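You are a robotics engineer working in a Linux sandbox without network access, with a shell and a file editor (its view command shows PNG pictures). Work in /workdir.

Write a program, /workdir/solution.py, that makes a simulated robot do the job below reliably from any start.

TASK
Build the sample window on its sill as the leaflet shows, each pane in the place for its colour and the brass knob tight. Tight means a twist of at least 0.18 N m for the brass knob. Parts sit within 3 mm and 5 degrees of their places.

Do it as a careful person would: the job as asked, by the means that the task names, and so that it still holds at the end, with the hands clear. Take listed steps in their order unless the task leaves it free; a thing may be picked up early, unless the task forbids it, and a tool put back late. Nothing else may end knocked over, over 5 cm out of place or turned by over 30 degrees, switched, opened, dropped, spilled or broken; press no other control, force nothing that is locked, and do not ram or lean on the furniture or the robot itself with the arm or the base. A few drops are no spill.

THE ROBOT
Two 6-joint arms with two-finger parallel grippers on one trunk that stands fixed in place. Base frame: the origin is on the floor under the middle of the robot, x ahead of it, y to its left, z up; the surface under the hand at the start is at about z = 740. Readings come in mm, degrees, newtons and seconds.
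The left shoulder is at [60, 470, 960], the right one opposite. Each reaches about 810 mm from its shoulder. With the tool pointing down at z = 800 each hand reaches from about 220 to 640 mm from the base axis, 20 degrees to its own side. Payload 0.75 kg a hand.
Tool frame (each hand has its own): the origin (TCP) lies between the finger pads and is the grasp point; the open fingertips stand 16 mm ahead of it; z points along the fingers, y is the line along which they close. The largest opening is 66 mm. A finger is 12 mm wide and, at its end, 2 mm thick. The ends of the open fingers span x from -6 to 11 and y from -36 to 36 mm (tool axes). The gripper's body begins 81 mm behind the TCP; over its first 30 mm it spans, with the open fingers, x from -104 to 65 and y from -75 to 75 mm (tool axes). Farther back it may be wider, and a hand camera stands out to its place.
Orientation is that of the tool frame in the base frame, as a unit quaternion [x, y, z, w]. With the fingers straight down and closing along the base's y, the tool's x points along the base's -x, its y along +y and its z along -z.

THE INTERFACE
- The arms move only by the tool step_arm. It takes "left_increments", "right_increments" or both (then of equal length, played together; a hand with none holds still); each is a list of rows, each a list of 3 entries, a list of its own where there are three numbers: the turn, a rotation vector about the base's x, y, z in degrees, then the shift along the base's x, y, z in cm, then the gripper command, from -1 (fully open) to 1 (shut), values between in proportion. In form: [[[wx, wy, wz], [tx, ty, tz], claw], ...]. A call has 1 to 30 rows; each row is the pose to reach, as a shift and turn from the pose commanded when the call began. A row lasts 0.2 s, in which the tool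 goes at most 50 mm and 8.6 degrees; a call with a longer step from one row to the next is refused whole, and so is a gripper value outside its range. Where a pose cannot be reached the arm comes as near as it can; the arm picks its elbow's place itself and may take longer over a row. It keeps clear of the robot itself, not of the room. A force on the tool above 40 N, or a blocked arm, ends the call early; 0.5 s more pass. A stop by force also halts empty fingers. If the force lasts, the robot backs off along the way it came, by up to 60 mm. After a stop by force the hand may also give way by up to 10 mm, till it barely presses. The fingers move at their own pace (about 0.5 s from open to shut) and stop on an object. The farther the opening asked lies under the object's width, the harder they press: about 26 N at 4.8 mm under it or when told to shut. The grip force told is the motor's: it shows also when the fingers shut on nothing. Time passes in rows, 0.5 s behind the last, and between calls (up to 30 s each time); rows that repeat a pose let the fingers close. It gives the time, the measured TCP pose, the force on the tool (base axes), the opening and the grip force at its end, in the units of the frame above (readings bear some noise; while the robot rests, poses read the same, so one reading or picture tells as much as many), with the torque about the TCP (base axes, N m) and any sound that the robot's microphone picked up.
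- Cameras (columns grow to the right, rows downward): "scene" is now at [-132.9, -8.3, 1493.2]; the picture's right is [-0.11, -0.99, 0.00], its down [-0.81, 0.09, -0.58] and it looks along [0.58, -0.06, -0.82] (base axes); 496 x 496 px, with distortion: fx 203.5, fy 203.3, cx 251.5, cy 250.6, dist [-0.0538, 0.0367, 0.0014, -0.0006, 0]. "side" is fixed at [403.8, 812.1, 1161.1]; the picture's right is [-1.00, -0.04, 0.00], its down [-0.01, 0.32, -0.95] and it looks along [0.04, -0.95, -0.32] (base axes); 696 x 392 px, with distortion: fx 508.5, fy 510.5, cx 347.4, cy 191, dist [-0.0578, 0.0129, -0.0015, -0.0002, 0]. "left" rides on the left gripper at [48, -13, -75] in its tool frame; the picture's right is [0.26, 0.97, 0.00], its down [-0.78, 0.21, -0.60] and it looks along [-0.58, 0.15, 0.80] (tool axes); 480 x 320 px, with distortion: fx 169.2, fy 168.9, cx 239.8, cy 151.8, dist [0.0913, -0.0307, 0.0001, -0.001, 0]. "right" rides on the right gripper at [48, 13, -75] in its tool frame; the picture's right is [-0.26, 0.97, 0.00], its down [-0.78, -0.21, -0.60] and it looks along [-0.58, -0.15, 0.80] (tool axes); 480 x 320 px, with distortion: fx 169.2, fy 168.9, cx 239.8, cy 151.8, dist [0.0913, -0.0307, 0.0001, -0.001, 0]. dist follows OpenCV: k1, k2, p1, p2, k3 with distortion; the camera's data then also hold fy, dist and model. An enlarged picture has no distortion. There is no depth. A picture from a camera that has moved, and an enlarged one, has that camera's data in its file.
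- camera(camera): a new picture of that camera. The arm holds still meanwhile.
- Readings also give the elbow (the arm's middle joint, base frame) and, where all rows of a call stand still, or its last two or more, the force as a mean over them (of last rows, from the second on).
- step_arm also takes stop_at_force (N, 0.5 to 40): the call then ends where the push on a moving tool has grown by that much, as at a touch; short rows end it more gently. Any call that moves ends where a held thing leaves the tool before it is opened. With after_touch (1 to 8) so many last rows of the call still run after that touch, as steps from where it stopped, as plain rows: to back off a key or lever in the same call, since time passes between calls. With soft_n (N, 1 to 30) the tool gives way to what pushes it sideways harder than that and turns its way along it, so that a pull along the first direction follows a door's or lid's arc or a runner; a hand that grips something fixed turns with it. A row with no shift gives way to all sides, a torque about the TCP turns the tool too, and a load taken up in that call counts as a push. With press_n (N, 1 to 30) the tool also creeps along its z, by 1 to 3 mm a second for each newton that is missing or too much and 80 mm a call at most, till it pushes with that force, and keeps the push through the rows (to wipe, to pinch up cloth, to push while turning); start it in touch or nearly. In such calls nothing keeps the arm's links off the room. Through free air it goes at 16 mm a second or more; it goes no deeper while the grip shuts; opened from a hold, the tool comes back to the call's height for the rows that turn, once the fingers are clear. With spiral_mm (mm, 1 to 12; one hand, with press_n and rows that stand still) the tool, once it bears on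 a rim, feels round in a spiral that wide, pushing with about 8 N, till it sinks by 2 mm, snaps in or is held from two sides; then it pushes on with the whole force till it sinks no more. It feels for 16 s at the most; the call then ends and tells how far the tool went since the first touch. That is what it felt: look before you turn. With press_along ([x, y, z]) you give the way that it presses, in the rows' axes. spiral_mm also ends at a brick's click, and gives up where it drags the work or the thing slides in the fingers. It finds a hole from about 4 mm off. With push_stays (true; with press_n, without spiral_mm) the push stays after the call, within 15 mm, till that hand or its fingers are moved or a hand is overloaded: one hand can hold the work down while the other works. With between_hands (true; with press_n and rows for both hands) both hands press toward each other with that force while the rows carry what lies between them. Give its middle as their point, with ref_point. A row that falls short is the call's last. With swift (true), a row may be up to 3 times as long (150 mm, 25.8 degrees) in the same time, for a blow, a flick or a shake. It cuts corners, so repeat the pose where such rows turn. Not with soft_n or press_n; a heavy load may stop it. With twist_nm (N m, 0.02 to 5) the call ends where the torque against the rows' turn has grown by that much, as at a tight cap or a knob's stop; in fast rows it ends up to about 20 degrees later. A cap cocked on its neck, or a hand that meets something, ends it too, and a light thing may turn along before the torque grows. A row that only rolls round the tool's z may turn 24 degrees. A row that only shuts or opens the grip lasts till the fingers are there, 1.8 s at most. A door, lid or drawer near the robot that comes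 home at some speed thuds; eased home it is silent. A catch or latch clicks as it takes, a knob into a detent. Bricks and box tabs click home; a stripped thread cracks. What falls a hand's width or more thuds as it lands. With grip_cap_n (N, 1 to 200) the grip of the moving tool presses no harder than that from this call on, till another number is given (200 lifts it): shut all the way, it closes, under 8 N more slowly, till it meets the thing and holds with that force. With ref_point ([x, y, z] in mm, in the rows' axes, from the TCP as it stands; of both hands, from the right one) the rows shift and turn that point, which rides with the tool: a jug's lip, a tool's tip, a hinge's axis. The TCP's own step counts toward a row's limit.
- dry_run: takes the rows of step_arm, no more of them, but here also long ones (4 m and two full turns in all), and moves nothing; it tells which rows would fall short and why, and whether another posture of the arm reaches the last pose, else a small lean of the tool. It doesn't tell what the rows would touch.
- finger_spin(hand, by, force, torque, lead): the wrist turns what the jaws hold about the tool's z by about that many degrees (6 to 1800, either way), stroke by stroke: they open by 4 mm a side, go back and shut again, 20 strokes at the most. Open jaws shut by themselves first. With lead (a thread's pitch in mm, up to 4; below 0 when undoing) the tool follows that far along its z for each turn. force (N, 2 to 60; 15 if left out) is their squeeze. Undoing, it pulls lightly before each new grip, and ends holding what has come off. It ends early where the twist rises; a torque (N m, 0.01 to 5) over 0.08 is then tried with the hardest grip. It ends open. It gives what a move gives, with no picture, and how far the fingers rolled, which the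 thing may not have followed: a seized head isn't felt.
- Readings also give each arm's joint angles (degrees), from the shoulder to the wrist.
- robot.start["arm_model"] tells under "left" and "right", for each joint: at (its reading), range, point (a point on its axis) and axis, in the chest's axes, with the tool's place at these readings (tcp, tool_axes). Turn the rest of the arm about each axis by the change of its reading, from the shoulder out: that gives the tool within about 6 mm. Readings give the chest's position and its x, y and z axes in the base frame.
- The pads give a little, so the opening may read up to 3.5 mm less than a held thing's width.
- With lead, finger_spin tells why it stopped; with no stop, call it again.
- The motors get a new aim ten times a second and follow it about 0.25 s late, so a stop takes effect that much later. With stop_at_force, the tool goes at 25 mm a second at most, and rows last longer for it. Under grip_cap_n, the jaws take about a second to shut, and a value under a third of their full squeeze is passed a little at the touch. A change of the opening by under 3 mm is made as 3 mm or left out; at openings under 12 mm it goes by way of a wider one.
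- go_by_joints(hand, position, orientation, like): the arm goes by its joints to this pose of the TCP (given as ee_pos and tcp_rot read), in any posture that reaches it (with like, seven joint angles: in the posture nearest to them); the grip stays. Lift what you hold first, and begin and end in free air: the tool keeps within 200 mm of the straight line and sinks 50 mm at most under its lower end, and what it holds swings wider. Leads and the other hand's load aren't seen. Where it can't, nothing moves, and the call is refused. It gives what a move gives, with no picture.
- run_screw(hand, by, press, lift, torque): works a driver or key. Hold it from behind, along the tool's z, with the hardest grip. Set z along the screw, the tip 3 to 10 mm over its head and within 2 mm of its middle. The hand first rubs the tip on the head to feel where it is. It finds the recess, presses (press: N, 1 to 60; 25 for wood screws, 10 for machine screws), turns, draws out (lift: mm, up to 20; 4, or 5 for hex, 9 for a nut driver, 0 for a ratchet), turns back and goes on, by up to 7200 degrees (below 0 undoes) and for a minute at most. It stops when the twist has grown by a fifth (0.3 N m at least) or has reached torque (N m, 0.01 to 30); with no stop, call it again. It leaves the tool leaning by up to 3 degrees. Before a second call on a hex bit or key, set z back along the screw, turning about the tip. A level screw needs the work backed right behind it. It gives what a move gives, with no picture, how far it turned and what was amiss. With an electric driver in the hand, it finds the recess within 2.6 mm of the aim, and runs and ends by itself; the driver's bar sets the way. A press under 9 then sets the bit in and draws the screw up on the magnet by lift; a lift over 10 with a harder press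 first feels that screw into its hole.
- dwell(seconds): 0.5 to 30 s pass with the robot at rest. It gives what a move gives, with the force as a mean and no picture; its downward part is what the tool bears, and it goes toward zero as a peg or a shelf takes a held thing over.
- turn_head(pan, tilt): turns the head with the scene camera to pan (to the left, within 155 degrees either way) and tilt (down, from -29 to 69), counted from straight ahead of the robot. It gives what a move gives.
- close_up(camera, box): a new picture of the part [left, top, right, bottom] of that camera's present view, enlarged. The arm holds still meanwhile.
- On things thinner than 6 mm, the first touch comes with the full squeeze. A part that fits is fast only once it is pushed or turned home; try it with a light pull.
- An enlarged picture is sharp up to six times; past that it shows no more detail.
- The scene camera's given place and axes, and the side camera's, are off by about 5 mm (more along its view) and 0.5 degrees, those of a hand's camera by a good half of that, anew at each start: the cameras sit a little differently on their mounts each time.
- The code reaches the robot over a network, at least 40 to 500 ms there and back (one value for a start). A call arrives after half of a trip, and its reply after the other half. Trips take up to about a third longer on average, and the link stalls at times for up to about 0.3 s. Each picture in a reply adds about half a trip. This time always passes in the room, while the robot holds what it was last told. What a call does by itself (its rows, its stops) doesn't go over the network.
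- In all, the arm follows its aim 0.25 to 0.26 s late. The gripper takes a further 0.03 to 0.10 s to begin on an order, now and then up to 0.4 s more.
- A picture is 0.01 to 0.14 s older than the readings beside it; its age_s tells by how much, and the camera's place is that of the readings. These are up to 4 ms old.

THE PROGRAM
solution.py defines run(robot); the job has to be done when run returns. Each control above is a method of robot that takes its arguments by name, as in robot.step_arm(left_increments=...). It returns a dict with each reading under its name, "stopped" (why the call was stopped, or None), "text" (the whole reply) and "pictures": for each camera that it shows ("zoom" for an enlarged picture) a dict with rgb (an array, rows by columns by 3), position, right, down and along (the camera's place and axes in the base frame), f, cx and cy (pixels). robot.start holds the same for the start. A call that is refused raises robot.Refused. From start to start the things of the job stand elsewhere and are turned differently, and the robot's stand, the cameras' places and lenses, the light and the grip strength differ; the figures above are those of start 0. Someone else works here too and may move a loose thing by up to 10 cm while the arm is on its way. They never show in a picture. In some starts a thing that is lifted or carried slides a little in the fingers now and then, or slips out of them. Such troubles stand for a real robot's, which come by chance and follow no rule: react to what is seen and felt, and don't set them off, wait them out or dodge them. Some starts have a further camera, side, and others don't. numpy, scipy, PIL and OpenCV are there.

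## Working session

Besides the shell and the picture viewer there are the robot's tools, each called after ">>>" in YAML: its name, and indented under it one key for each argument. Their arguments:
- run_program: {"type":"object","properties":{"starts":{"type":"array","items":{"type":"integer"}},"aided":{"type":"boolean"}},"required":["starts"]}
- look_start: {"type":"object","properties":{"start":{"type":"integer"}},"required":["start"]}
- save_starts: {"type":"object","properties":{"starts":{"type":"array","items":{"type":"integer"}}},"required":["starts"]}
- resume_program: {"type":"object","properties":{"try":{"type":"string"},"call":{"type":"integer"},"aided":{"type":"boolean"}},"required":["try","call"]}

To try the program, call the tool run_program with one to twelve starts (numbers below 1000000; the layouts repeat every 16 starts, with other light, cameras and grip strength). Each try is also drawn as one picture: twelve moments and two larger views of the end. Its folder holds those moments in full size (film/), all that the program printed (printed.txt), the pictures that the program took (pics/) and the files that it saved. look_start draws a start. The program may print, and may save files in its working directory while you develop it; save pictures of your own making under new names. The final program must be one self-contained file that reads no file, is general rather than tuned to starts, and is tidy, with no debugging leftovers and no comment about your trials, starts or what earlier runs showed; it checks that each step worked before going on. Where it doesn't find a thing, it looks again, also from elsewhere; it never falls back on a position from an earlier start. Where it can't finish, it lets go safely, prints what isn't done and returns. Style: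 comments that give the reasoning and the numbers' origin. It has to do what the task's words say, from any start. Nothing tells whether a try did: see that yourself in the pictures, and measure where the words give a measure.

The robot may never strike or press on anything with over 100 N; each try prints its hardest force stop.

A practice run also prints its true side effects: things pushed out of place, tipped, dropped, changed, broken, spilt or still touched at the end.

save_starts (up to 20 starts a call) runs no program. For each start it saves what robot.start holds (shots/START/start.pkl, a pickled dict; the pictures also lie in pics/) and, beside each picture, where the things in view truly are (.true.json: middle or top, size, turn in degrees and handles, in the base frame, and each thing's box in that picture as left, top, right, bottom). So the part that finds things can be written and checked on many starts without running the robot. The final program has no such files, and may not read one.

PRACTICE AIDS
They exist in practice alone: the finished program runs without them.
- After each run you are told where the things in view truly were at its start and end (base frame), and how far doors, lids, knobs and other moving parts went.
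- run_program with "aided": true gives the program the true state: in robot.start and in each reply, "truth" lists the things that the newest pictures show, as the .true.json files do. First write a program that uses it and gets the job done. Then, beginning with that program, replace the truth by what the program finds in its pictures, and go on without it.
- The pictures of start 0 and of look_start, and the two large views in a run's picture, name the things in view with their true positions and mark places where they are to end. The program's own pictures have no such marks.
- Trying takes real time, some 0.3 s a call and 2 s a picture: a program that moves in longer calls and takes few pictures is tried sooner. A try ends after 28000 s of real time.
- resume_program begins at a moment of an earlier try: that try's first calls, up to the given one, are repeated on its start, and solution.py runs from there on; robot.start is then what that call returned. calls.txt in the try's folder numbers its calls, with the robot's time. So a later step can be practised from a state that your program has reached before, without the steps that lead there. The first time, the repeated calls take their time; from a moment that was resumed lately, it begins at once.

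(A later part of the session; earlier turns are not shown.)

```bash
cd /workdir && ls -la . src dev && wc -l src/* && cat src/a_base.py src/b_shapes.py
```

```text
.:
total 320
drwxr-xr-x  9 agent agent   4096 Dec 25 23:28 .
drwxr-xr-x 22 root  root    4096 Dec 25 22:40 ..
drwxr-xr-x  2 agent agent   4096 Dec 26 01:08 __pycache__
drwxr-xr-x  2 agent agent   4096 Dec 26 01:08 dev
drwxr-xr-x  2 agent agent   4096 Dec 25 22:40 pics
drwxr-xr-x 39 agent agent   4096 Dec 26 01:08 runs
drwxr-xr-x 18 agent agent   4096 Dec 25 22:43 shots
-rw-r--r--  1 agent agent 289544 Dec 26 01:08 solution.py
drwxr-xr-x  2 agent agent   4096 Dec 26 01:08 src
drwxr-xr-x  3 agent agent   4096 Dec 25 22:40 start0

dev:
total 112
drwxr-xr-x 2 agent agent 4096 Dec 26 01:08 .
drwxr-xr-x 9 agent agent 4096 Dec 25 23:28 ..
-rw-r--r-- 1 agent agent 3031 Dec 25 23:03 arm0.py
-rwxr-xr-x 1 agent agent  150 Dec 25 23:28 build.sh
-rw-r--r-- 1 agent agent 4752 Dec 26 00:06 devtools.py
-rw-r--r-- 1 agent agent 2599 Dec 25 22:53 geo.py
-rw-r--r-- 1 agent agent 1023 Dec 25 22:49 kin.py
-rw-r--r-- 1 agent agent 2722 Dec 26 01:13 layouts.py
-rw-r--r-- 1 agent agent  452 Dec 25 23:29 lib.py
-rw-r--r-- 1 agent agent  235 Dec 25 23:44 looks.py
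-rwxr-xr-x 1 agent agent  428 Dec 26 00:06 mk.sh
-rw-r--r-- 1 agent agent  625 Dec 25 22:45 mont.py
-rw-r--r-- 1 agent agent 3189 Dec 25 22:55 off.py
-rwxr-xr-x 1 agent agent   82 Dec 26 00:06 p.sh
-rw-r--r-- 1 agent agent 2955 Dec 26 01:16 plantest.py
-rw-r--r-- 1 agent agent  257 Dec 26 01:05 surv.py
-rw-r--r-- 1 agent agent 1210 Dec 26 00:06 t_a.py
-rw-r--r-- 1 agent agent 1513 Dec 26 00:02 t_b.py
-rw-r--r-- 1 agent agent 2619 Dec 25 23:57 t_c.py
-rw-r--r-- 1 agent agent 2845 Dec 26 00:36 t_k.py
-rw-r--r-- 1 agent agent 2721 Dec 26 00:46 t_k2.py
-rw-r--r-- 1 agent agent 3631 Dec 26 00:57 t_k3.py
-rw-r--r-- 1 agent agent 3073 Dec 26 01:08 t_k4.py
-rw-r--r-- 1 agent agent 1076 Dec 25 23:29 t_survey.py
-rw-r--r-- 1 agent agent 8189 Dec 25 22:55 vis0.py
-rw-r--r-- 1 agent agent 1951 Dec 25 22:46 x0.py

src:
total 92
drwxr-xr-x 2 agent agent  4096 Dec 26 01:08 .
drwxr-xr-x 9 agent agent  4096 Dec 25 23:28 ..
-rw-r--r-- 1 agent agent  4873 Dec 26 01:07 a_base.py
-rw-r--r-- 1 agent agent  7326 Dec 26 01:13 b_shapes.py
-rw-r--r-- 1 agent agent 10174 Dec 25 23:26 c_edges.py
-rw-r--r-- 1 agent agent  9752 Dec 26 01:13 d_world.py
-rw-r--r-- 1 agent agent  9771 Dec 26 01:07 e_rig.py
-rw-r--r-- 1 agent agent 22267 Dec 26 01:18 g_plan.py
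-rw-r--r-- 1 agent agent  7238 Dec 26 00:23 h_job.py
  141 src/a_base.py
  138 src/b_shapes.py
  183 src/c_edges.py
  182 src/d_world.py
  186 src/e_rig.py
  384 src/g_plan.py
  155 src/h_job.py
 1369 total
"""Builds the sample window: posts, lower panes, bars, upper panes, head rail, knob.

The parts fit within about half a millimetre, but the arms are soft and lie degrees away from
their readings. So one filter estimates the errors of arms and cameras together with the pose of
every part, from the parts' edges in close-ups, and each move is aimed through that estimate.
Lengths are mm and angles radians unless a name or comment says degrees.
"""
import itertools

import cv2
import numpy as np
from scipy import ndimage
from scipy.spatial import ConvexHull
from scipy.spatial.transform import Rotation

# ---------------------------------------------------------------- rigid motions

DEG = np.pi / 180


def norm(v, axis=None):
    return np.linalg.norm(v, axis=axis)


def unit(v):
    return np.asarray(v, float) / norm(v)


def frame(place=(0, 0, 0), axes=None):
    pose = np.eye(4)
    pose[:3, 3] = place
    if axes is not None:
        pose[:3, :3] = axes
    return pose


def turn(axis, angle):
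    pose = np.eye(4)
    i, j = {'x': (1, 2), 'y': (2, 0), 'z': (0, 1)}[axis]
    pose[i, i] = pose[j, j] = np.cos(angle)
    pose[j, i] = np.sin(angle)
    pose[i, j] = -pose[j, i]
    return pose


def inv(pose):
    return frame(-pose[:3, :3].T @ pose[:3, 3], pose[:3, :3].T)


def apply(pose, points):
    return np.asarray(points, float) @ pose[:3, :3].T + pose[:3, 3]


def raised(pose, height):
    return frame((0, 0, height)) @ pose


def backed(pose, distance):
    return pose @ frame((0, 0, -distance))


def nudge(step):
    """The pose for a shift and a rotation vector."""
    return frame(step[:3], cv2.Rodrigues(np.array(step[3:], float))[0])


def gap(a, b):
    """Shift and rotation vector from pose a to pose b, in a's axes."""
    d = inv(a) @ b
    return np.r_[d[:3, 3], Rotation.from_matrix(d[:3, :3]).as_rotvec()]


def adjoint(pose):
    """Maps a small motion in the pose's own axes to the same motion about the base origin."""
    out = np.zeros((6, 6))
    out[:3, :3] = out[3:, 3:] = pose[:3, :3]
    out[:3, 3:] = np.cross(pose[:3, 3], pose[:3, :3].T).T
    return out


def spread(shift, degrees):
    """Six standard deviations from a shift and an angle, each one number or three."""
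    return np.r_[np.ones(3) * shift, np.ones(3) * degrees * DEG]


# ---------------------------------------------------------------- the arms' kinematics

# Link lengths and ranges are those of robot.start["arm_model"], whose third joint is fixed. The
# elbow's and the wrist's ranges end here 7 or 8 degrees before they are straight.
SIDES = {'left': 1, 'right': -1}
OTHER = {'left': 'right', 'right': 'left'}
UPPER_ARM, FOREARM, HAND = (59.55, 0, 300), 300, 199.74
LOWEST = np.radians([-175, -104, 18, -175, 8, -175])
HIGHEST = np.radians([175, 70, 178, 175, 126, 175])
JOINT_AXES = 'zyyzyz'
JOINT_STEPS = [frame(p) for p in ((0, 0, 0), (0, 0, 0), UPPER_ARM, (0, 0, FOREARM), (0, 0, 0), (0, 0, 0))]
TOOL_STEP = frame((0, 0, HAND))


def shoulder(hand):
    return np.array([60, 470 * SIDES[hand], 960.])


def chain(hand, q):
    """The frames behind each of the six joints, then the tool's."""
    pose, frames = frame(shoulder(hand)), []
    for step, axis, angle in zip(JOINT_STEPS, JOINT_AXES, q):
        pose = pose @ step @ turn(axis, angle)
        frames.append(pose)
    return frames + [pose @ TOOL_STEP]


def forward(hand, q):
    return chain(hand, q)[-1]


def inverse(hand, pose):
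    """Joint angles (elbow up, wrist not flipped) for a tool pose or many; NaN where too far."""
    x, y, z = (pose[..., :3, 3] - HAND * pose[..., :3, 2] - shoulder(hand)).T
    upper, skew = norm(UPPER_ARM), np.arctan2(UPPER_ARM[0], UPPER_ARM[2])
    cosine = (x * x + y * y + z * z - upper ** 2 - FOREARM ** 2) / (2 * upper * FOREARM)
    bend, waist = np.arccos(np.where(np.abs(cosine) <= 1, cosine, np.nan)), np.arctan2(y, x)
    slope = np.arctan2(np.hypot(x, y), z) + bend - np.arctan2(FOREARM * np.sin(bend), upper + FOREARM * cosine)
    # The tool's axes along the base's, then along the forearm's, which slopes that far from upright.
    x, y, z = pose[..., 0, :3].T, pose[..., 1, :3].T, pose[..., 2, :3].T
    x, y = np.cos(waist) * x + np.sin(waist) * y, np.cos(waist) * y - np.sin(waist) * x
    x, z = np.cos(slope) * x - np.sin(slope) * z, np.sin(slope) * x + np.cos(slope) * z
    return np.array([waist, slope - bend - skew, bend + skew, np.arctan2(y[2], x[2]),
                     np.arccos(np.clip(z[2], -1, 1)), np.arctan2(z[1], -z[0])]).T


def joint_room(q):
    """Angle left to the nearest end of a range, the stretched elbow or the straight wrist."""
    return np.nan_to_num(np.minimum(q - LOWEST, HIGHEST - q).min(-1), nan=-1)


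def pointing(place, heading, tilt):
    """A tool pose that leans by tilt from straight down toward the heading."""
    return frame(place) @ turn('z', heading) @ turn('y', np.pi - tilt)


# ---------------------------------------------------------------- shapes

TABLE = 740
# Rough colours under even light; only the steps between neighbouring colours are compared.
COLOURS = {'table': (105, 103, 105), 'wood': (160, 110, 68), 'white': (215, 207, 203),
           'dark': (42, 42, 45), 'hole': (70, 45, 28), 'brass': (190, 150, 60),
           'robot': (45, 43, 43), 'finger': (40, 38, 38), 'unknown': (120, 115, 105),
           'bronze': (120, 65, 40), 'green': (50, 140, 70), 'frosted': (205, 200, 205),
           'blue': (50, 85, 180), 'red': (180, 48, 50)}
OPACITY = {'bronze': .5, 'green': .5, 'frosted': .75, 'blue': .55}


class Solid:
    """A convex piece of one material, with its face planes and edges."""

    def __init__(self, corners, stuff):
        self.corners, self.stuff = np.array(corners, float), stuff
        hull = ConvexHull(self.corners)
        _, first = np.unique(np.round(hull.equations, 4) + 0., axis=0, return_index=True)
        self.planes = hull.equations[np.sort(first)]
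        on = (np.abs(self.corners @ self.planes[:, :3].T + self.planes[:, 3]) < 1e-3).astype(int)
        self.edges = np.argwhere(np.triu(on @ on.T >= 2, 1))
        low, high = self.corners.min(0), self.corners.max(0)
        self.middle, self.half = (low + high) / 2, (high - low) / 2


def box(xs, ys, zs, stuff):
    return Solid(list(itertools.product(xs, ys, zs)), stuff)


def loft(sections, stuff):
    """A solid through rectangles, each given as (x range, y range, z)."""
    return Solid([(x, y, z) for xs, ys, z in sections for x in xs for y in ys], stuff)


def lathe(x, profile, stuff, sides=16):
    """A round solid about the vertical through x, from (radius, z) pairs."""
    mean = 2 / (1 + np.cos(np.pi / sides))
    return Solid([(x + mean * r * np.cos(a), mean * r * np.sin(a), z)
                  for r, z in profile for a in np.arange(sides) * 2 * np.pi / sides], stuff)


def pm(size, middle=0):
    return middle - size, middle + size


# The parts' sizes were measured in close-ups. In every part x runs along the window's width,
# y through it and z up; a post's origin is its shoulder, the sill's and the blocks' their top.
PITCH, POST, TENON, GROOVE = 124, 147, 22, 3.15
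DOWEL, STUD = 14, 30


def post(core, top):
    return [box(pm(13), (GROOVE, 12), (0, POST), 'white'), box(pm(13), (-12, -GROOVE), (0, POST), 'white'),
            box(core, pm(GROOVE), (0, POST), 'white'), top,
            loft([(pm(6), pm(7.5), 0), (pm(6), pm(7.5), 2 - TENON), (pm(4), pm(5.5), -TENON)], 'wood')]


SHAPES = {
    'sill': [box(pm(170), pm(50), (-30, -27), 'dark'), box(pm(165), pm(45), (-27, 0), 'wood'),
             box(pm(PITCH), pm(GROOVE), (-1, .02), 'hole')]
    + [box(pm(6.5, x), pm(8), (-1, .02), 'hole') for x in (-PITCH, 0, PITCH)],
    'post block': [box(pm(40), pm(105), (-28, 0), 'wood')],
    'pane block': [box(pm(65), pm(100), (-20, 0), 'wood')]
    + [box(pm(58), pm(3, y), (-1, .02), 'hole') for y in (-75, -25, 25, 75)],
    'stile': post((-13, 6), lathe(0, [(4, POST), (4, POST + DOWEL - 2.7), (2.3, POST + DOWEL)], 'wood')),
    'mullion': post(pm(6), lathe(0, [(3, POST), (3, POST + STUD)], 'brass')),
    'bar': [box(pm(48.3), (3, 10), pm(8), 'white'), box(pm(48.3), (-10, -3), pm(8), 'white'),
            box(pm(48.3), pm(3), pm(4.5), 'white'),
            box((48.3, 55.5), pm(2.5), pm(4.5), 'wood'), box((-55.5, -48.3), pm(2.5), pm(4.5), 'wood')],
    'rail': [box(pm(145), pm(14), pm(9), 'white')]
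    + [lathe(x, [(r, 8), (r, 9.02)], 'hole', 8) for x, r in ((-PITCH, 4.45), (0, 3.6), (PITCH, 4.45))],
    'knob': [lathe(0, [(10, 0), (10, 7.5)], 'brass'), lathe(0, [(13.7, 7.5), (13.7, 21.6), (10.8, 23.5)], 'brass')],
    'level': [box(pm(225), pm(11), (0, 52), 'red')],
    'leaflet': [loft([(pm(210), (-96, -92), 0), (pm(210), (88, 92), 265)], 'white')],
}
for tint in OPACITY:
    SHAPES[tint] = [loft([(pm(53), pm(2.5), -36), (pm(55.5), pm(2.5), -33.5),
                          (pm(55.5), pm(2.5), 33.5), (pm(53), pm(2.5), 36)], tint)]
TABLE_TOP = box((165, 1000), pm(750), (700, TABLE), 'table')
DECK = box((-300, 160), pm(700), (700, 900), 'robot')

# The gripper in its tool frame, measured in pictures of it; a finger's y counts from its pad.
FINGER_TIP = [((-4.2, 5.85), (-.3, 1.1), 16), ((-18.5, 14), (3.6, 19.4), -25)]
FINGER_ROOT = [((-20, 15), (3.6, 20), -25), ((-28, 26), (4, 26), -36), ((-26, 22), (5, 27), -48),
               ((-20, 20), (7, 27), -72)]
FINGER_BOXES = [((-6, 7), (0, 3.5), (11, 16)), ((-8.5, 8.5), (0, 6.5), (4, 11)), ((-12, 10.5), (0, 11), (-6, 4)),
                ((-16, 13), (2, 16), (-16, -6)), ((-20, 16), (3, 20), (-26, -16)),
                ((-28, 27), (4, 27), (-48, -26)), ((-21, 21), (6, 27), (-72, -48))]
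HAND_BODY = [box((-35, 28), pm(76), (-95, -69), 'robot'), box((-40, 25), pm(26), (-135, -95), 'robot'),
             box(pm(35), pm(35), (-225, -135), 'robot'), box((-112, -35), pm(26), (-137, -87), 'robot')]
LENS_BOX = {hand: box((25, 68), pm(16, -15 * side), (-98, -70), 'robot') for hand, side in SIDES.items()}
ARM_LINKS = {1: box((-30, 80), pm(32), (0, 320), 'robot'), 2: box(pm(32), pm(32), (-30, FOREARM), 'robot')}
FINGER_SOLIDS = [loft(FINGER_TIP, 'finger'), loft(FINGER_ROOT, 'robot')]
FINGER_BLOCKS = [box(*b, 'robot') for b in FINGER_BOXES]


def fingers(tool, opening, solids):
    """(pose, solid) of both fingers; the second is the mirror image of the first."""
    pad = frame((0, opening / 2, 0))
    return [(pose, s) for pose in (tool @ pad, tool @ np.diag([1., -1, 1, 1]) @ pad) for s in solids]


class Boxes:
    """Oriented boxes, for clearance tests."""

    def __init__(self, middle, axes, half):
        self.middle, self.axes, self.half = middle, axes, half

    @classmethod
    def of(cls, pieces):
        pieces = [(pose, s) for pose, s in pieces if s.stuff != 'hole']
        return cls(np.array([apply(pose, s.middle) for pose, s in pieces]).reshape(-1, 3),
                   np.array([pose[:3, :3] for pose, _ in pieces]).reshape(-1, 3, 3),
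                   np.array([s.half for _, s in pieces]).reshape(-1, 3))

    def at(self, pose):
        return Boxes(apply(pose, self.middle), pose[:3, :3] @ self.axes, self.half)

    def __add__(self, other):
        return Boxes(*(np.concatenate([getattr(self, k), getattr(other, k)]) for k in ('middle', 'axes', 'half')))

    def clearance(self, other, enough=40):
        """A lower bound of the distance (separating axes), negative if they overlap."""
        offset = other.middle[None] - self.middle[:, None]
        outside = np.abs(np.einsum('abi,bij->abj', offset, other.axes)) - other.half
        i, j = np.nonzero(norm(np.maximum(outside, 0), 2) - norm(self.half, 1)[:, None] < enough)
        if not len(i):
            return enough
        a, b = self.axes[i].transpose(0, 2, 1), other.axes[j].transpose(0, 2, 1)
        u, v = a[:, :, None], b[:, None]
        across = (u[..., [1, 2, 0]] * v[..., [2, 0, 1]] - u[..., [2, 0, 1]] * v[..., [1, 2, 0]]).reshape(-1, 9, 3)
        ways = np.concatenate([a, b, across / np.maximum(norm(across, 2), 1e-3)[..., None]], 1)
        apart = (np.abs(ways @ offset[i, j][..., None]) - np.abs(ways @ self.axes[i]) @ self.half[i][..., None]
                 - np.abs(ways @ other.axes[j]) @ other.half[j][..., None])
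        return min(enough, apart.max(1).min())
```

```bash
cd /workdir && cat src/c_edges.py src/d_world.py
```

```text
# ---------------------------------------------------------------- edges in pictures

def camera_pose(picture):
    axes = np.array([picture['right'], picture['down'], picture['along']]).T
    return frame(picture['position'], Rotation.from_matrix(axes).as_matrix())


def project(picture, camera, points):
    seen = apply(inv(camera), points)
    return seen[..., :2] / np.maximum(seen[..., 2:], 1e-3) * picture['f'] + [picture['cx'], picture['cy']]


def rays(picture, camera, pixels):
    flat = (pixels - [picture['cx'], picture['cy']]) / picture['f']
    ways = np.c_[flat, np.ones(len(flat))] @ camera[:3, :3].T
    return ways / norm(ways, 1)[:, None]


def cast(scene, eye, ways):
    """Traces rays through (name, pose, solid) pieces.

    Gives depth, piece and normal of the first hit, the colour seen, and the first opaque piece.
    """
    count = len(ways)
    depth, piece, normal = np.full((2, count), np.inf), np.full((2, count), -1), np.zeros((2, count, 3))
    for k, (_, pose, solid) in enumerate(scene):
        centre = apply(pose, solid.middle) - eye
        near = np.flatnonzero(centre @ centre - (ways @ centre) ** 2 < solid.half @ solid.half)
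        if not len(near):
            continue
        faces = solid.planes[:, :3] @ pose[:3, :3].T
        slant = ways[near] @ faces.T
        slant[np.abs(slant) < 1e-12] = 1e-12
        along = -(solid.planes[:, 3] + faces @ (eye - pose[:3, 3])) / slant
        entries = np.where(slant < 0, along, -np.inf)
        entry, layer = entries.max(1), int(solid.stuff in OPACITY)
        hit = (entry < np.where(slant > 0, along, np.inf).min(1)) & (entry > 0) & (entry < depth[layer, near])
        i = near[hit]
        depth[layer, i], piece[layer, i], normal[layer, i] = entry[hit], k, faces[entries.argmax(1)[hit]]
    glass = depth[1] < depth[0]
    colours = np.array([COLOURS[s.stuff] for _, _, s in scene] + [COLOURS['unknown']], float)
    cover = (np.array([OPACITY.get(s.stuff, 1) for _, _, s in scene] + [0])[piece[1]] * glass)[:, None]
    colour = colours[piece[0]] * (.74 + .26 * normal[0, :, 2:]) * (1 - cover) + .85 * cover * colours[piece[1]]
    first = glass.astype(int), np.arange(count)
    return depth[first], piece[first], normal[first], colour, piece[0]


def edge_points(picture, camera, scene, names, spacing=7):
    """Points on the named things' edges, spacing pixels apart: place, direction, piece, edge."""
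    size, found = np.array(picture['rgb'].shape[1::-1]), [np.zeros((0, 8))]
    for k, (name, pose, solid) in enumerate(scene):
        if name not in names:
            continue
        corners = apply(pose, solid.corners)
        depth, pixels = apply(inv(camera), corners)[:, 2], project(picture, camera, corners)
        if depth.max() < 10 or depth.min() > 10 and ((pixels.max(0) < 0) | (pixels.min(0) > size)).any():
            continue
        for e, (a, b) in enumerate(solid.edges):
            length = norm(pixels[a] - pixels[b])
            if length < 2.5:
                continue
            n = int(np.clip(length / spacing, 1, 300))
            t = (np.arange(n) + .5) / n
            if min(depth[a], depth[b]) > 10:
                t = t * depth[a] / (t * depth[a] + (1 - t) * depth[b])
            line = corners[b] - corners[a]
            found.append(np.c_[corners[a] + t[:, None] * line, np.tile([*unit(line), k, e], (n, 1))])
    found = np.vstack(found)
    pixels = project(picture, camera, found[:, :3])
    ahead = apply(inv(camera), found[:, :3])[:, 2] > 15
    return found[ahead & (pixels > 5).all(1) & (pixels < size - 6).all(1)]


def visible_edges(picture, camera, scene, names):
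    """Those edge points that should show, with their pixel, normal and expected colour step."""
    found = edge_points(picture, camera, scene, names)
    points, own, eye = found[:, :3], found[:, 6].astype(int), camera[:3, 3]
    pixels = project(picture, camera, points)
    along = project(picture, camera, points + .1 * found[:, 3:6]) - pixels
    across = along[:, ::-1] * [1, -1] / (norm(along, 1)[:, None] + 1e-12)
    # Four rays across each point tell what lies on both sides, and whether that is wide enough.
    probes = np.vstack([pixels + k * across for k in (-2.5, -.3, .3, 2.5)])
    depth, piece, normal, colour, behind = (a.reshape(4, len(points), *a.shape[1:])
                                            for a in cast(scene, eye, rays(picture, camera, probes)))
    distance = norm(points - eye, 1)
    close = .5 + 6 * distance / picture['f']
    labels = {}
    surface = np.array([labels.setdefault((n, s.stuff), len(labels)) for n, _, s in scene] + [-1])[piece]
    stuffs = np.array([s.stuff for _, _, s in scene] + ['unknown'])
    facing = (normal[:-1] * normal[1:]).sum(2)
    same = surface[1] == surface[2]
    jump = np.abs(np.minimum(depth[1], 1e5) - np.minimum(depth[2], 1e5)) > 2 * close
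    shows = (((piece[1:3] == own) & (np.abs(depth[1:3] - distance) < close)).any(0)
             & (depth[1:3].min(0) > distance - close) & (surface[0] == surface[1]) & (surface[2] == surface[3])
             & (~same | ((facing[1] < .75) | jump) & (facing[0] > .9) & (facing[2] > .9) & (stuffs[own] != 'finger'))
             & ~(stuffs[piece] == 'robot').any(0))
    edges = dict(point=points, pixel=pixels, across=across, piece=own, line=own * 1000 + found[:, 7],
                 step=np.log(colour[3] / colour[0]), vague=(stuffs[behind] == 'unknown').any(0))
    return {k: v[shows] for k, v in edges.items()}


# Log colour as brightness, red against blue, and green against both.
OPPONENTS = np.array([[1, 1, 1], [1.5, 0, -1.5], [-1, 2, -1]]).T / 3


def edge_matches(picture, edges, doubt, keep=5):
    """The likeliest picture edges across each point (doubt: pixels): offsets and weights."""
    reach = int(np.clip(3 * doubt.max() + 2, 5, 70))
    steps = np.arange(-reach - 3, reach + 4.)
    line = edges['pixel'][:, None] + steps[:, None] * edges['across'][:, None]
    along, image, profile = edges['across'][:, None, ::-1] * [1, -1], picture['rgb'].astype(np.float32), 0
    for k in range(-2, 3):
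        at = (line + k * along).astype(np.float32)
        profile += cv2.remap(image, at[..., 0], at[..., 1], cv2.INTER_LINEAR, borderMode=cv2.BORDER_REPLICATE) / 5
    slope = norm(profile[:, 3:-1] - profile[:, 1:-3], 2)
    before, here, after = slope[:, :-2], slope[:, 1:-1], slope[:, 2:]
    offset = steps[3:-3] + .5 * (before - after) / np.minimum(before - 2 * here + after, -1e-6)
    log = np.log(profile + 6)
    step = (log[:, 5:-1] + log[:, 6:] - log[:, 1:-5] - log[:, :-6]) / 2 @ OPPONENTS
    expected = (edges['step'] @ OPPONENTS)[:, None]
    # Shading changes brightness much more than hue; an unknown background leaves both open.
    width = ([.25, .06, .04] + [.25, .35, .35] * np.abs(expected) + edges['vague'][:, None, None] * [.6, .4, .3])
    contrast = norm(step * [1, 2, 2], 2)
    weight = ((here > before) & (here >= after)) * np.exp(-.5 * (((step - expected) / width) ** 2).sum(2))
    weight *= contrast ** 2 / (contrast ** 2 + .08 ** 2) * here ** 2 / (here ** 2 + 8 ** 2)
    best = np.argsort(-weight * np.exp(-.5 * (steps[3:-3] / (2 * doubt[:, None] + 3)) ** 2), 1)[:, :keep]
    return np.take_along_axis(offset, best, 1), np.take_along_axis(weight, best, 1)


def edge_slopes(picture, camera, edges):
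    """How far each point moves across its edge (pixels) per small motion about the base origin."""
    seen, across = apply(inv(camera), edges['point']), edges['across']
    push = np.c_[across, -(across * seen[:, :2]).sum(1) / seen[:, 2]] * picture['f'] / seen[:, 2:] @ camera[:3, :3].T
    return np.c_[push, np.cross(edges['point'], push)]


class EdgeFit:
    """Robust fit of a state with unit prior to edge points that each have several matches."""
    STRAY = .03  # weight of the guess that none of a point's matches is its edge

    def __init__(self, slopes, offsets, weights, share, noise, prior):
        self.slopes, self.offsets, self.weights = slopes, offsets, weights
        self.share, self.noise, self.prior = share, noise, prior

    def likeness(self, moved, width, rows=slice(None)):
        return self.weights[rows] * np.exp(-.5 * ((moved[..., None] - self.offsets[rows]) / width[:, None]) ** 2)

    def merit(self, moved, width, rows=slice(None)):
        return (self.share[rows] * np.log1p(self.likeness(moved, width, rows).sum(-1) / self.STRAY)).sum(-1)

    def value(self, state):
        return self.merit(self.slopes @ state, 1.5 * self.noise) - .5 * norm(state - self.prior) ** 2

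    def settle(self, state, blurs):
        """Reweighted least squares from coarse to fine: state, information, matched share."""
        for blur in blurs:
            width = np.hypot(self.noise, blur)
            trust = self.likeness(self.slopes @ state, width)
            trust /= trust.sum(1, keepdims=True) + self.STRAY
            gain = self.share / width ** 2
            information = np.eye(len(state)) + (self.slopes.T * gain * trust.sum(1)) @ self.slopes
            state = np.linalg.solve(information, self.prior + self.slopes.T @ (gain * (trust * self.offsets).sum(1)))
        return state, information, trust.sum(1)

    def solve(self, groups, rng):
        """Settles from where it stands, then from random starts within each group of directions."""
        best = self.settle(np.zeros(len(self.prior)), (2, 1.4, 1, .5, 0, 0))
        for ways in groups:
            slopes = self.slopes @ ways
            doubt = norm(slopes, 1)
            rows = rng.permutation(np.flatnonzero(doubt > 1.5))[:250]
            if len(rows) < 5:
                continue
            start, tries = best[0], rng.normal(size=(1200, ways.shape[1])) * rng.uniform(.3, 1.5, (1200, 1))
            merits = self.merit(self.slopes[rows] @ start + tries @ slopes[rows].T,
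                                np.hypot(self.noise, .25 * doubt)[rows], rows) - .5 * (tries ** 2).sum(1)
            for k in np.argsort(-merits)[:5]:
                found = self.settle(start + ways @ tries[k], [b * doubt for b in (.25, .18, .12, .07, .04, .02, 0, 0)])
                if self.value(found[0]) > self.value(best[0]):
                    best = found
        return best


# ---------------------------------------------------------------- the estimate of robot and parts

# Errors of one arm and their size before any picture: where it stands, its joints' zeros, their
# give under gravity, their play (which changes with each move), and its camera's seat.
ARM_ERRORS = {'base': spread(4, .5), 'zero': np.full(6, 1.5 * DEG), 'flex': np.full(6, .4 * DEG),
              'play': np.full(6, .08 * DEG), 'mount': spread(3, .4)}
PARTS = {'sill': 'sill', 'post block': 'post block', 'pane block': 'pane block', 'mullion': 'mullion',
         'near stile': 'stile', 'far stile': 'stile', 'first bar': 'bar', 'second bar': 'bar',
         'rail': 'rail', 'knob': 'knob', 'leaflet': 'leaflet', 'level': 'level', **{tint: tint for tint in OPACITY}}


class World:
    """A Kalman filter over the robot's errors and the parts' poses.

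    A part's pose is kept relative to its carrier: the table (None), a hand or another part.
    """

    def __init__(self):
        sizes = {'scene': spread(4, .5)}
        sizes.update({(hand, k): v for hand in SIDES for k, v in ARM_ERRORS.items()})
        self.errors = {key: np.zeros(6) for key in sizes}
        sizes.update({name: spread(1, 1) for name in PARTS})
        self.slot = {key: slice(6 * i, 6 * i + 6) for i, key in enumerate(sizes)}
        self.cov = np.diag(np.concatenate(list(sizes.values())) ** 2)
        self.carrier, self.relative, self.free_spots = {}, {}, []
        self.joints, self.opening, self.mount, self.scene_camera = {}, {}, {}, None
        self.furniture = [('table', np.eye(4), TABLE_TOP), ('deck', np.eye(4), DECK)]
        self.rng = np.random.default_rng(0)

    def bent_chain(self, hand, q):
        """The arm's true frames at these readings, the joints' motions and gravity's levers."""
        frames = chain(hand, q)
        axes = np.array([f[:3, 'xyz'.index(a)] for f, a in zip(frames, JOINT_AXES)])
        pivots = np.array([f[:3, 3] for f in frames[:6]])
        levers = np.cross(axes, backed(frames[6], HAND / 2)[:3, 3] - pivots)[:, 2] / 500
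        e = {k: self.errors[hand, k] for k in ARM_ERRORS}
        stand = frame(shoulder(hand)) @ nudge(e['base']) @ frame(-shoulder(hand))
        frames = [stand @ f for f in chain(hand, q + e['zero'] + e['play'] + e['flex'] * levers)]
        return frames, np.c_[np.cross(pivots, axes), axes].T, levers

    def locate(self, name, joints=None):
        """Pose of a hand or part, and its motion about the base origin per change of the state."""
        if name is None:
            return np.eye(4), np.zeros((6, len(self.cov)))
        if name in SIDES:
            frames, motions, levers = self.bent_chain(name, (joints or self.joints)[name])
            slopes = np.zeros((6, len(self.cov)))
            slopes[:, self.slot[name, 'base']] = adjoint(frame(shoulder(name)))
            slopes[:, self.slot[name, 'zero']] = slopes[:, self.slot[name, 'play']] = motions
            slopes[:, self.slot[name, 'flex']] = motions * levers
            return frames[6], slopes
        pose, slopes = self.locate(self.carrier[name], joints)
        pose = pose @ self.relative[name]
        slopes[:, self.slot[name]] += adjoint(pose)
        return pose, slopes

    def camera(self, camera, joints=None):
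        if camera == 'scene':
            key, (pose, slopes) = 'scene', self.locate(None)
            pose = self.scene_camera
        else:
            key, (pose, slopes) = (camera, 'mount'), self.locate(camera, joints)
            pose = pose @ self.mount[camera]
        pose = pose @ nudge(self.errors[key])
        slopes[:, self.slot[key]] += adjoint(pose)
        return pose, slopes

    def pose(self, name):
        return self.locate(name)[0]

    def doubt(self, name, against):
        """Standard deviations of a part's pose relative to another, in its own axes."""
        pose, slopes = self.locate(name)
        slopes = adjoint(inv(pose)) @ (slopes - self.locate(against)[1])
        return np.sqrt(np.diag(slopes @ self.cov @ slopes.T))

    def readings_for(self, hand, pose):
        """The joint readings at which the tool truly has this pose; NaN if it is too far."""
        q = inverse(hand, pose)
        for _ in range(4):
            if np.isnan(q).any():
                break
            q = inverse(hand, pose @ inv(self.bent_chain(hand, q)[0][6]) @ forward(hand, q))
        return q

    def put(self, name, carrier, relative, sizes):
        """Starts a part's estimate afresh."""
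        self.carrier[name], self.relative[name] = carrier, relative
        self.cov[self.slot[name]] = self.cov[:, self.slot[name]] = 0
        self.loosen(name, sizes)

    def forget(self, name):
        self.carrier.pop(name, None)
        self.relative.pop(name, None)

    def loosen(self, name, sizes, about=np.eye(4)):
        """Adds doubt to a part's pose, about and along the axes of a frame in the part."""
        root = adjoint(about) * sizes
        self.cov[self.slot[name], self.slot[name]] += root @ root.T

    def hand_to(self, name, carrier):
        """Changes a part's carrier and keeps what is known of its pose."""
        (pose, slopes), (base, base_slopes) = self.locate(name), self.locate(carrier)
        change = np.eye(len(self.cov))
        change[self.slot[name]] = adjoint(inv(pose)) @ (slopes - base_slopes)
        self.cov = change @ self.cov @ change.T
        self.carrier[name], self.relative[name] = carrier, inv(base) @ pose
        self.loosen(name, spread(.02, .01))

    def moved(self, hand, q):
        """Takes new joint readings; the farther the arm went, the less is known of its play."""
        if hand in self.joints:
            kept, slot = np.exp(-np.abs(q - self.joints[hand]).max() / (30 * DEG)), self.slot[hand, 'play']
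            self.errors[hand, 'play'] *= kept
            self.cov[slot] *= kept
            self.cov[:, slot] *= kept
            self.cov[slot, slot] += np.diag(ARM_ERRORS['play'] ** 2 * (1 - kept ** 2))
        self.joints[hand] = q

    def held(self, hand):
        return next((name for name, carrier in self.carrier.items() if carrier == hand), None)

    def pieces(self, names, joints=None):
        poses = {name: self.locate(name, joints)[0] for name in names}
        return [(name, pose, s) for name, pose in poses.items() for s in SHAPES[PARTS[name]]]

    def scene(self, picture):
        """All that a picture may show, as (name, pose, solid)."""
        scene = self.furniture + self.pieces(self.carrier, picture['joints'])
        for hand in SIDES:
            frames = self.bent_chain(hand, picture['joints'][hand])[0]
            own = hand == picture['camera']
            scene += [(hand if own and s.stuff == 'finger' else 'robot', pose, s)
                      for pose, s in fingers(frames[6], picture['opening'][hand], FINGER_SOLIDS)]
            if not own:
                scene += [('robot', frames[6], s) for s in HAND_BODY + [LENS_BOX[hand]]]
                scene += [('robot', frames[k], s) for k, s in ARM_LINKS.items()]
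        return scene

    def measure(self, picture, names, root):
        """One picture's edge points as rows of the fit; root spans the present doubt."""
        camera, camera_slopes = self.camera(picture['camera'], picture['joints'])
        scene = self.scene(picture)
        edges = visible_edges(picture, camera, scene, names)
        if not len(edges['point']):
            return None
        owners, push = np.array([name for name, _, _ in scene])[edges['piece']], edge_slopes(picture, camera, edges)
        slopes = -push @ camera_slopes
        for name in set(owners):
            slopes[owners == name] += push[owners == name] @ self.locate(name, picture['joints'])[1]
        # Points of one line share its error; the shapes themselves are good to some 0.15 mm.
        _, line, count = np.unique(edges['line'], return_inverse=True, return_counts=True)
        noise = np.hypot(.6, np.where(owners == picture['camera'], .6, .15) * norm(push[:, :3], 1))
        return (slopes, *edge_matches(picture, edges, norm(slopes @ root, 1)), count[line] ** -.5, noise, owners)

    def absorb(self, pictures, names=None):
        """Fits the state to the pictures. Gives, per part, its edge points and the share matched."""
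        names = set(self.carrier) - {'leaflet', 'level'} | set(SIDES) if names is None else set(names)
        root = np.linalg.cholesky(self.cov)
        unroot, total, doubt = np.linalg.inv(root), np.zeros(len(root)), root
        groups = [np.linalg.qr((self.camera(c)[1] @ root).T)[0] for c in sorted({p['camera'] for p in pictures})]
        groups += [np.linalg.qr(unroot[:, self.slot[name]])[0] for name in self.carrier if name in names]
        for attempt in range(6):
            rows = [r for r in (self.measure(p, names, doubt) for p in pictures) if r]
            if not rows:
                return {}
            slopes, offsets, weights, share, noise, owners = (np.concatenate(c) for c in zip(*rows))
            fit = EdgeFit(slopes @ root, offsets, weights, share, noise, -total)
            step, information, matched = fit.solve(groups if attempt == 0 else [], self.rng)
            total += step
            change = root @ step
            for key in self.errors:
                self.errors[key] = self.errors[key] + change[self.slot[key]]
            for name in self.relative:
                self.relative[name] = self.relative[name] @ nudge(change[self.slot[name]])
            doubt = root @ np.linalg.cholesky(np.linalg.inv(information))
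            if np.percentile(np.abs(fit.slopes @ step), 98) < 1.5:
                break
        self.cov = doubt @ doubt.T
        return {name: ((owners == name).sum(), matched[owners == name].mean()) for name in map(str, set(owners))}
```

```bash
cd /workdir && cat src/e_rig.py
```

```text
# ---------------------------------------------------------------- moving and looking

# Each joint stops this far short of its aim (dry friction), and gravity holds it this far off;
# both were read from slow sweeps. The sag is learnt further from every free move.
FRICTION = np.radians([.17, 1.25, .38, .22, .3, .1])
SAG = np.radians([0, -1.4, -.4, 0, 0, 0])
# Every row that moves lands off by chance, by this much (standard deviation of repeated moves).
SCATTER = spread(.4, .1)
FULL_OPENING = 66


class Setback(Exception):
    """A step did not work out; the job looks again and takes it anew."""


def between(a, b, share):
    """The pose that share of the way from a to b."""
    return a @ nudge(gap(a, b) * share)


class Rig:
    """The robot's controls, in terms of true poses."""

    def __init__(self, robot):
        self.robot, self.world = robot, World()
        self.aim, self.sag = {}, {hand: SAG.copy() for hand in SIDES}
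        self.claw = {hand: -1. for hand in SIDES}
        self.lenses = robot.start['pictures']
        self.read(robot.start)
        for hand in SIDES:
            self.aim[hand] = self.world.joints[hand]
            self.world.mount[hand] = inv(forward(hand, self.aim[hand])) @ camera_pose(self.lenses[hand])
        self.world.scene_camera = camera_pose(self.lenses['scene'])

    def read(self, reply):
        self.reply = reply
        for hand in SIDES:
            axes = Rotation.from_quat(reply[hand + '_tcp_rot']).as_matrix()
            self.take_pose(hand, frame(reply[hand + '_ee_pos'], axes))
            self.world.opening[hand] = reply[hand + '_grip_width']

    def take_pose(self, hand, pose):
        q = inverse(hand, pose)
        if not np.isnan(q).any():
            self.world.moved(hand, q)

    def play(self, hand, aims, **options):
        """Sends joint aims as rows. False if the robot cut them short."""
        steps = [self.aim[hand]]
        for aim in aims:
            step = gap(forward(hand, steps[-1]), forward(hand, aim))
            count = int(max(norm(step[:3]) / 45, norm(step[3:]) / (7.5 * DEG))) + 1
            steps += list(np.linspace(steps[-1], aim, count + 1)[1:])
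        for first in range(1, len(steps), 30):
            start, rows = forward(hand, self.aim[hand]), []
            for aim in steps[first:first + 30]:
                pose = forward(hand, aim)
                swing = Rotation.from_matrix(pose[:3, :3] @ start[:3, :3].T).as_rotvec(degrees=True)
                rows.append([swing.tolist(), ((pose - start)[:3, 3] / 10).tolist(), self.claw[hand]])
            self.read(self.robot.step_arm(**{hand + '_increments': rows}, **options))
            self.aim[hand] = aim
            if self.reply['stopped'] or 'now the measured' in self.reply['text']:
                self.aim[hand] = self.world.joints[hand]
                return False
        return True

    def glide(self, hand, path, free=True, **options):
        """Follows joint readings, each aim leading by its friction; ends with no joint strained."""
        aims, last, drive = [], self.world.joints[hand], np.zeros(6)
        for q in path:
            drive = np.clip(drive + (q - last) / (.08 * DEG), -1, 1)
            aims.append(q + self.sag[hand] + FRICTION * drive)
            last = q
        done = self.play(hand, aims + aims[-1:] * 2 + [last + self.sag[hand]], **options)
        if done and free:
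            self.sag[hand] += .5 * (np.abs(drive) > .9) * np.clip(last - self.world.joints[hand], -DEG, DEG)
        return done

    def travel(self, hand, corners):
        """Goes through joint readings at up to 30 mm and 6 degrees a row, easing in and out."""
        path = []
        for a, b in zip([self.world.joints[hand]] + corners, corners):
            poses = [forward(hand, q) for q in np.linspace(a, b, 9)]
            steps = np.array([gap(p, q) for p, q in zip(poses, poses[1:])])
            count = int(8 * max(norm(steps[:, :3], 1).max() / 30, norm(steps[:, 3:], 1).max() / (6 * DEG))) + 2
            t = np.arange(1, count + 1) / count
            path += list(a + (b - a) * (t - np.sin(2 * np.pi * t) / (4 * np.pi))[:, None])
        if not self.glide(hand, path):
            raise Setback(f'the {hand} arm was stopped on its way')

    def slide(self, hand, target, step=8, free=True, start=None, **options):
        """Moves the tool along a straight line to a true pose, step mm a row."""
        start = self.world.pose(hand) if start is None else start
        way = gap(start, target)
        count = int(max(norm(way[:3]) / step, norm(way[3:]) / (step * .4 * DEG))) + 1
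        path = [self.world.readings_for(hand, between(start, target, k / count)) for k in range(1, count + 1)]
        if min(map(joint_room, path)) < -2 * DEG:
            raise Setback(f'the {hand} arm cannot reach there')
        return self.glide(hand, path, free, **options)

    def reach(self, hand, target, points, tolerance, step=5):
        """Slides to a pose, and corrects until points of the tool are within tolerance of theirs."""
        for attempt in range(8):
            self.slide(hand, target, step)
            miss = apply(self.world.pose(hand), points) - apply(target, points)
            print('     reach', miss.ravel())
            if norm(miss * (1, 1, .6), 1).max() < tolerance * (1 + attempt / 8):
                return

    def swoop(self, hand, target, trim, tips):
        """Rises, then comes down on a pose so that every joint slides in the last row.

        A row's scatter is a few tenths of a mm only if all joints follow it; with some of them
        stuck it grows to 2 mm. trim: what earlier swoops fell short by. Gives this one's share.
        """
        q, pose = self.world.readings_for(hand, target), target
        scatter = norm([self.world.readings_for(hand, pose @ nudge(d)) - q for d in np.diag(SCATTER)], 0)
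        down = q - self.world.readings_for(hand, raised(pose, 1))
        way = np.where(down + scatter * (0, .1, .1, 0, 0, 0) > 0, 1, -1)
        for height in range(4, 20):
            stroke = way * np.maximum(4 * scatter, np.abs(down) * height)
            if (apply(forward(hand, q - stroke), tips) - apply(forward(hand, q), tips))[:, 2].min() > 3:
                break
        aim, slack = q + self.sag[hand] + FRICTION * way + trim, 2 * FRICTION * way
        top = aim - slack - 1.6 * stroke
        self.play(hand, [top, top, top + slack * (0, .5, 0, 0, 0, 0), top + slack * (.5, .9, .5, .5, .5, .5),
                         aim - stroke, aim, aim])
        self.feel(hand)
        return q - self.world.joints[hand]

    def dip(self, hand, depth):
        """One row straight down from a swoop's end, whose joints have no slack left to take up."""
        q = self.world.joints[hand]
        aim = self.aim[hand] + self.world.readings_for(hand, raised(self.world.pose(hand), -depth)) - q
        self.play(hand, [aim, aim])

    def grip(self, hand, opening, rows=4, **options):
        self.claw[hand] = float(np.clip(1 - 2 * opening / FULL_OPENING, -1, 1))
        self.play(hand, [self.aim[hand]] * rows, **options)

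    def jump(self, hand, pose):
        """Goes by joints to a pose as read; after that the commanded pose is known exactly."""
        q, sign = inverse(hand, pose), -SIDES[hand]
        like = np.insert(np.degrees(q) * [sign, 1, 1, sign, 1, sign], 2, 0)
        self.read(self.robot.go_by_joints(hand=hand, position=pose[:3, 3].tolist(), like=like.tolist(),
                                          orientation=Rotation.from_matrix(pose[:3, :3]).as_quat().tolist()))
        self.aim[hand] = q

    def pixels(self, camera, points):
        """Where points fall in the camera's own, distorted picture, and which of them it shows."""
        lens = self.lenses[camera]
        seen = apply(inv(self.world.camera(camera)[0]), points)
        flat = seen[:, :2] / np.maximum(seen[:, 2:], 1)
        r2 = np.minimum((flat ** 2).sum(1, keepdims=True), 2.5)
        k1, k2 = lens.get('dist', (0, 0))[:2]
        pixels = flat * (1 + k1 * r2 + k2 * r2 ** 2) * lens['f'] + [lens['cx'], lens['cy']]
        return pixels, (seen[:, 2] > 10) & (pixels > 0).all(1) & (pixels < lens['rgb'].shape[1::-1]).all(1)

    def shoot(self, camera, points=None, margin=0):
        """A close-up of some points and margin mm round them (None if out of view), or of all."""
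        size = np.array(self.lenses[camera]['rgb'].shape[1::-1])
        low, high = np.zeros(2), size
        if points is not None:
            shifts = np.vstack([np.zeros(3), np.eye(3), -np.eye(3)]) * margin
            pixels, shown = self.pixels(camera, (np.reshape(points, (-1, 1, 3)) + shifts).reshape(-1, 3))
            if not shown.any():
                return None
            low, high = pixels[shown].min(0), pixels[shown].max(0)
        span = size * np.clip(((high - low) / size).max(), 1 / 6, 1)  # sharp up to six times
        corner = np.clip((low + high - span) / 2, 0, size - span)
        reply = self.robot.close_up(camera=camera, box=np.round(np.r_[corner, corner + span]).astype(int).tolist())
        picture = dict(reply['pictures']['zoom'], camera=camera)
        if camera in SIDES:
            self.take_pose(camera, camera_pose(picture) @ inv(self.world.mount[camera]))
        return dict(picture, joints=dict(self.world.joints), opening=dict(self.world.opening))

    def feel(self, hand):
        """Reads the hand's pose from a picture, which gives it with less noise than a move does."""
        self.shoot(hand)

    def look(self, *views, names=None):
        """Takes close-ups, each given as shoot's arguments, and fits the estimate to them."""
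        pictures = [p for p in (self.shoot(*view) for view in views) if p]
        return self.world.absorb(pictures, names) if pictures else {}
```

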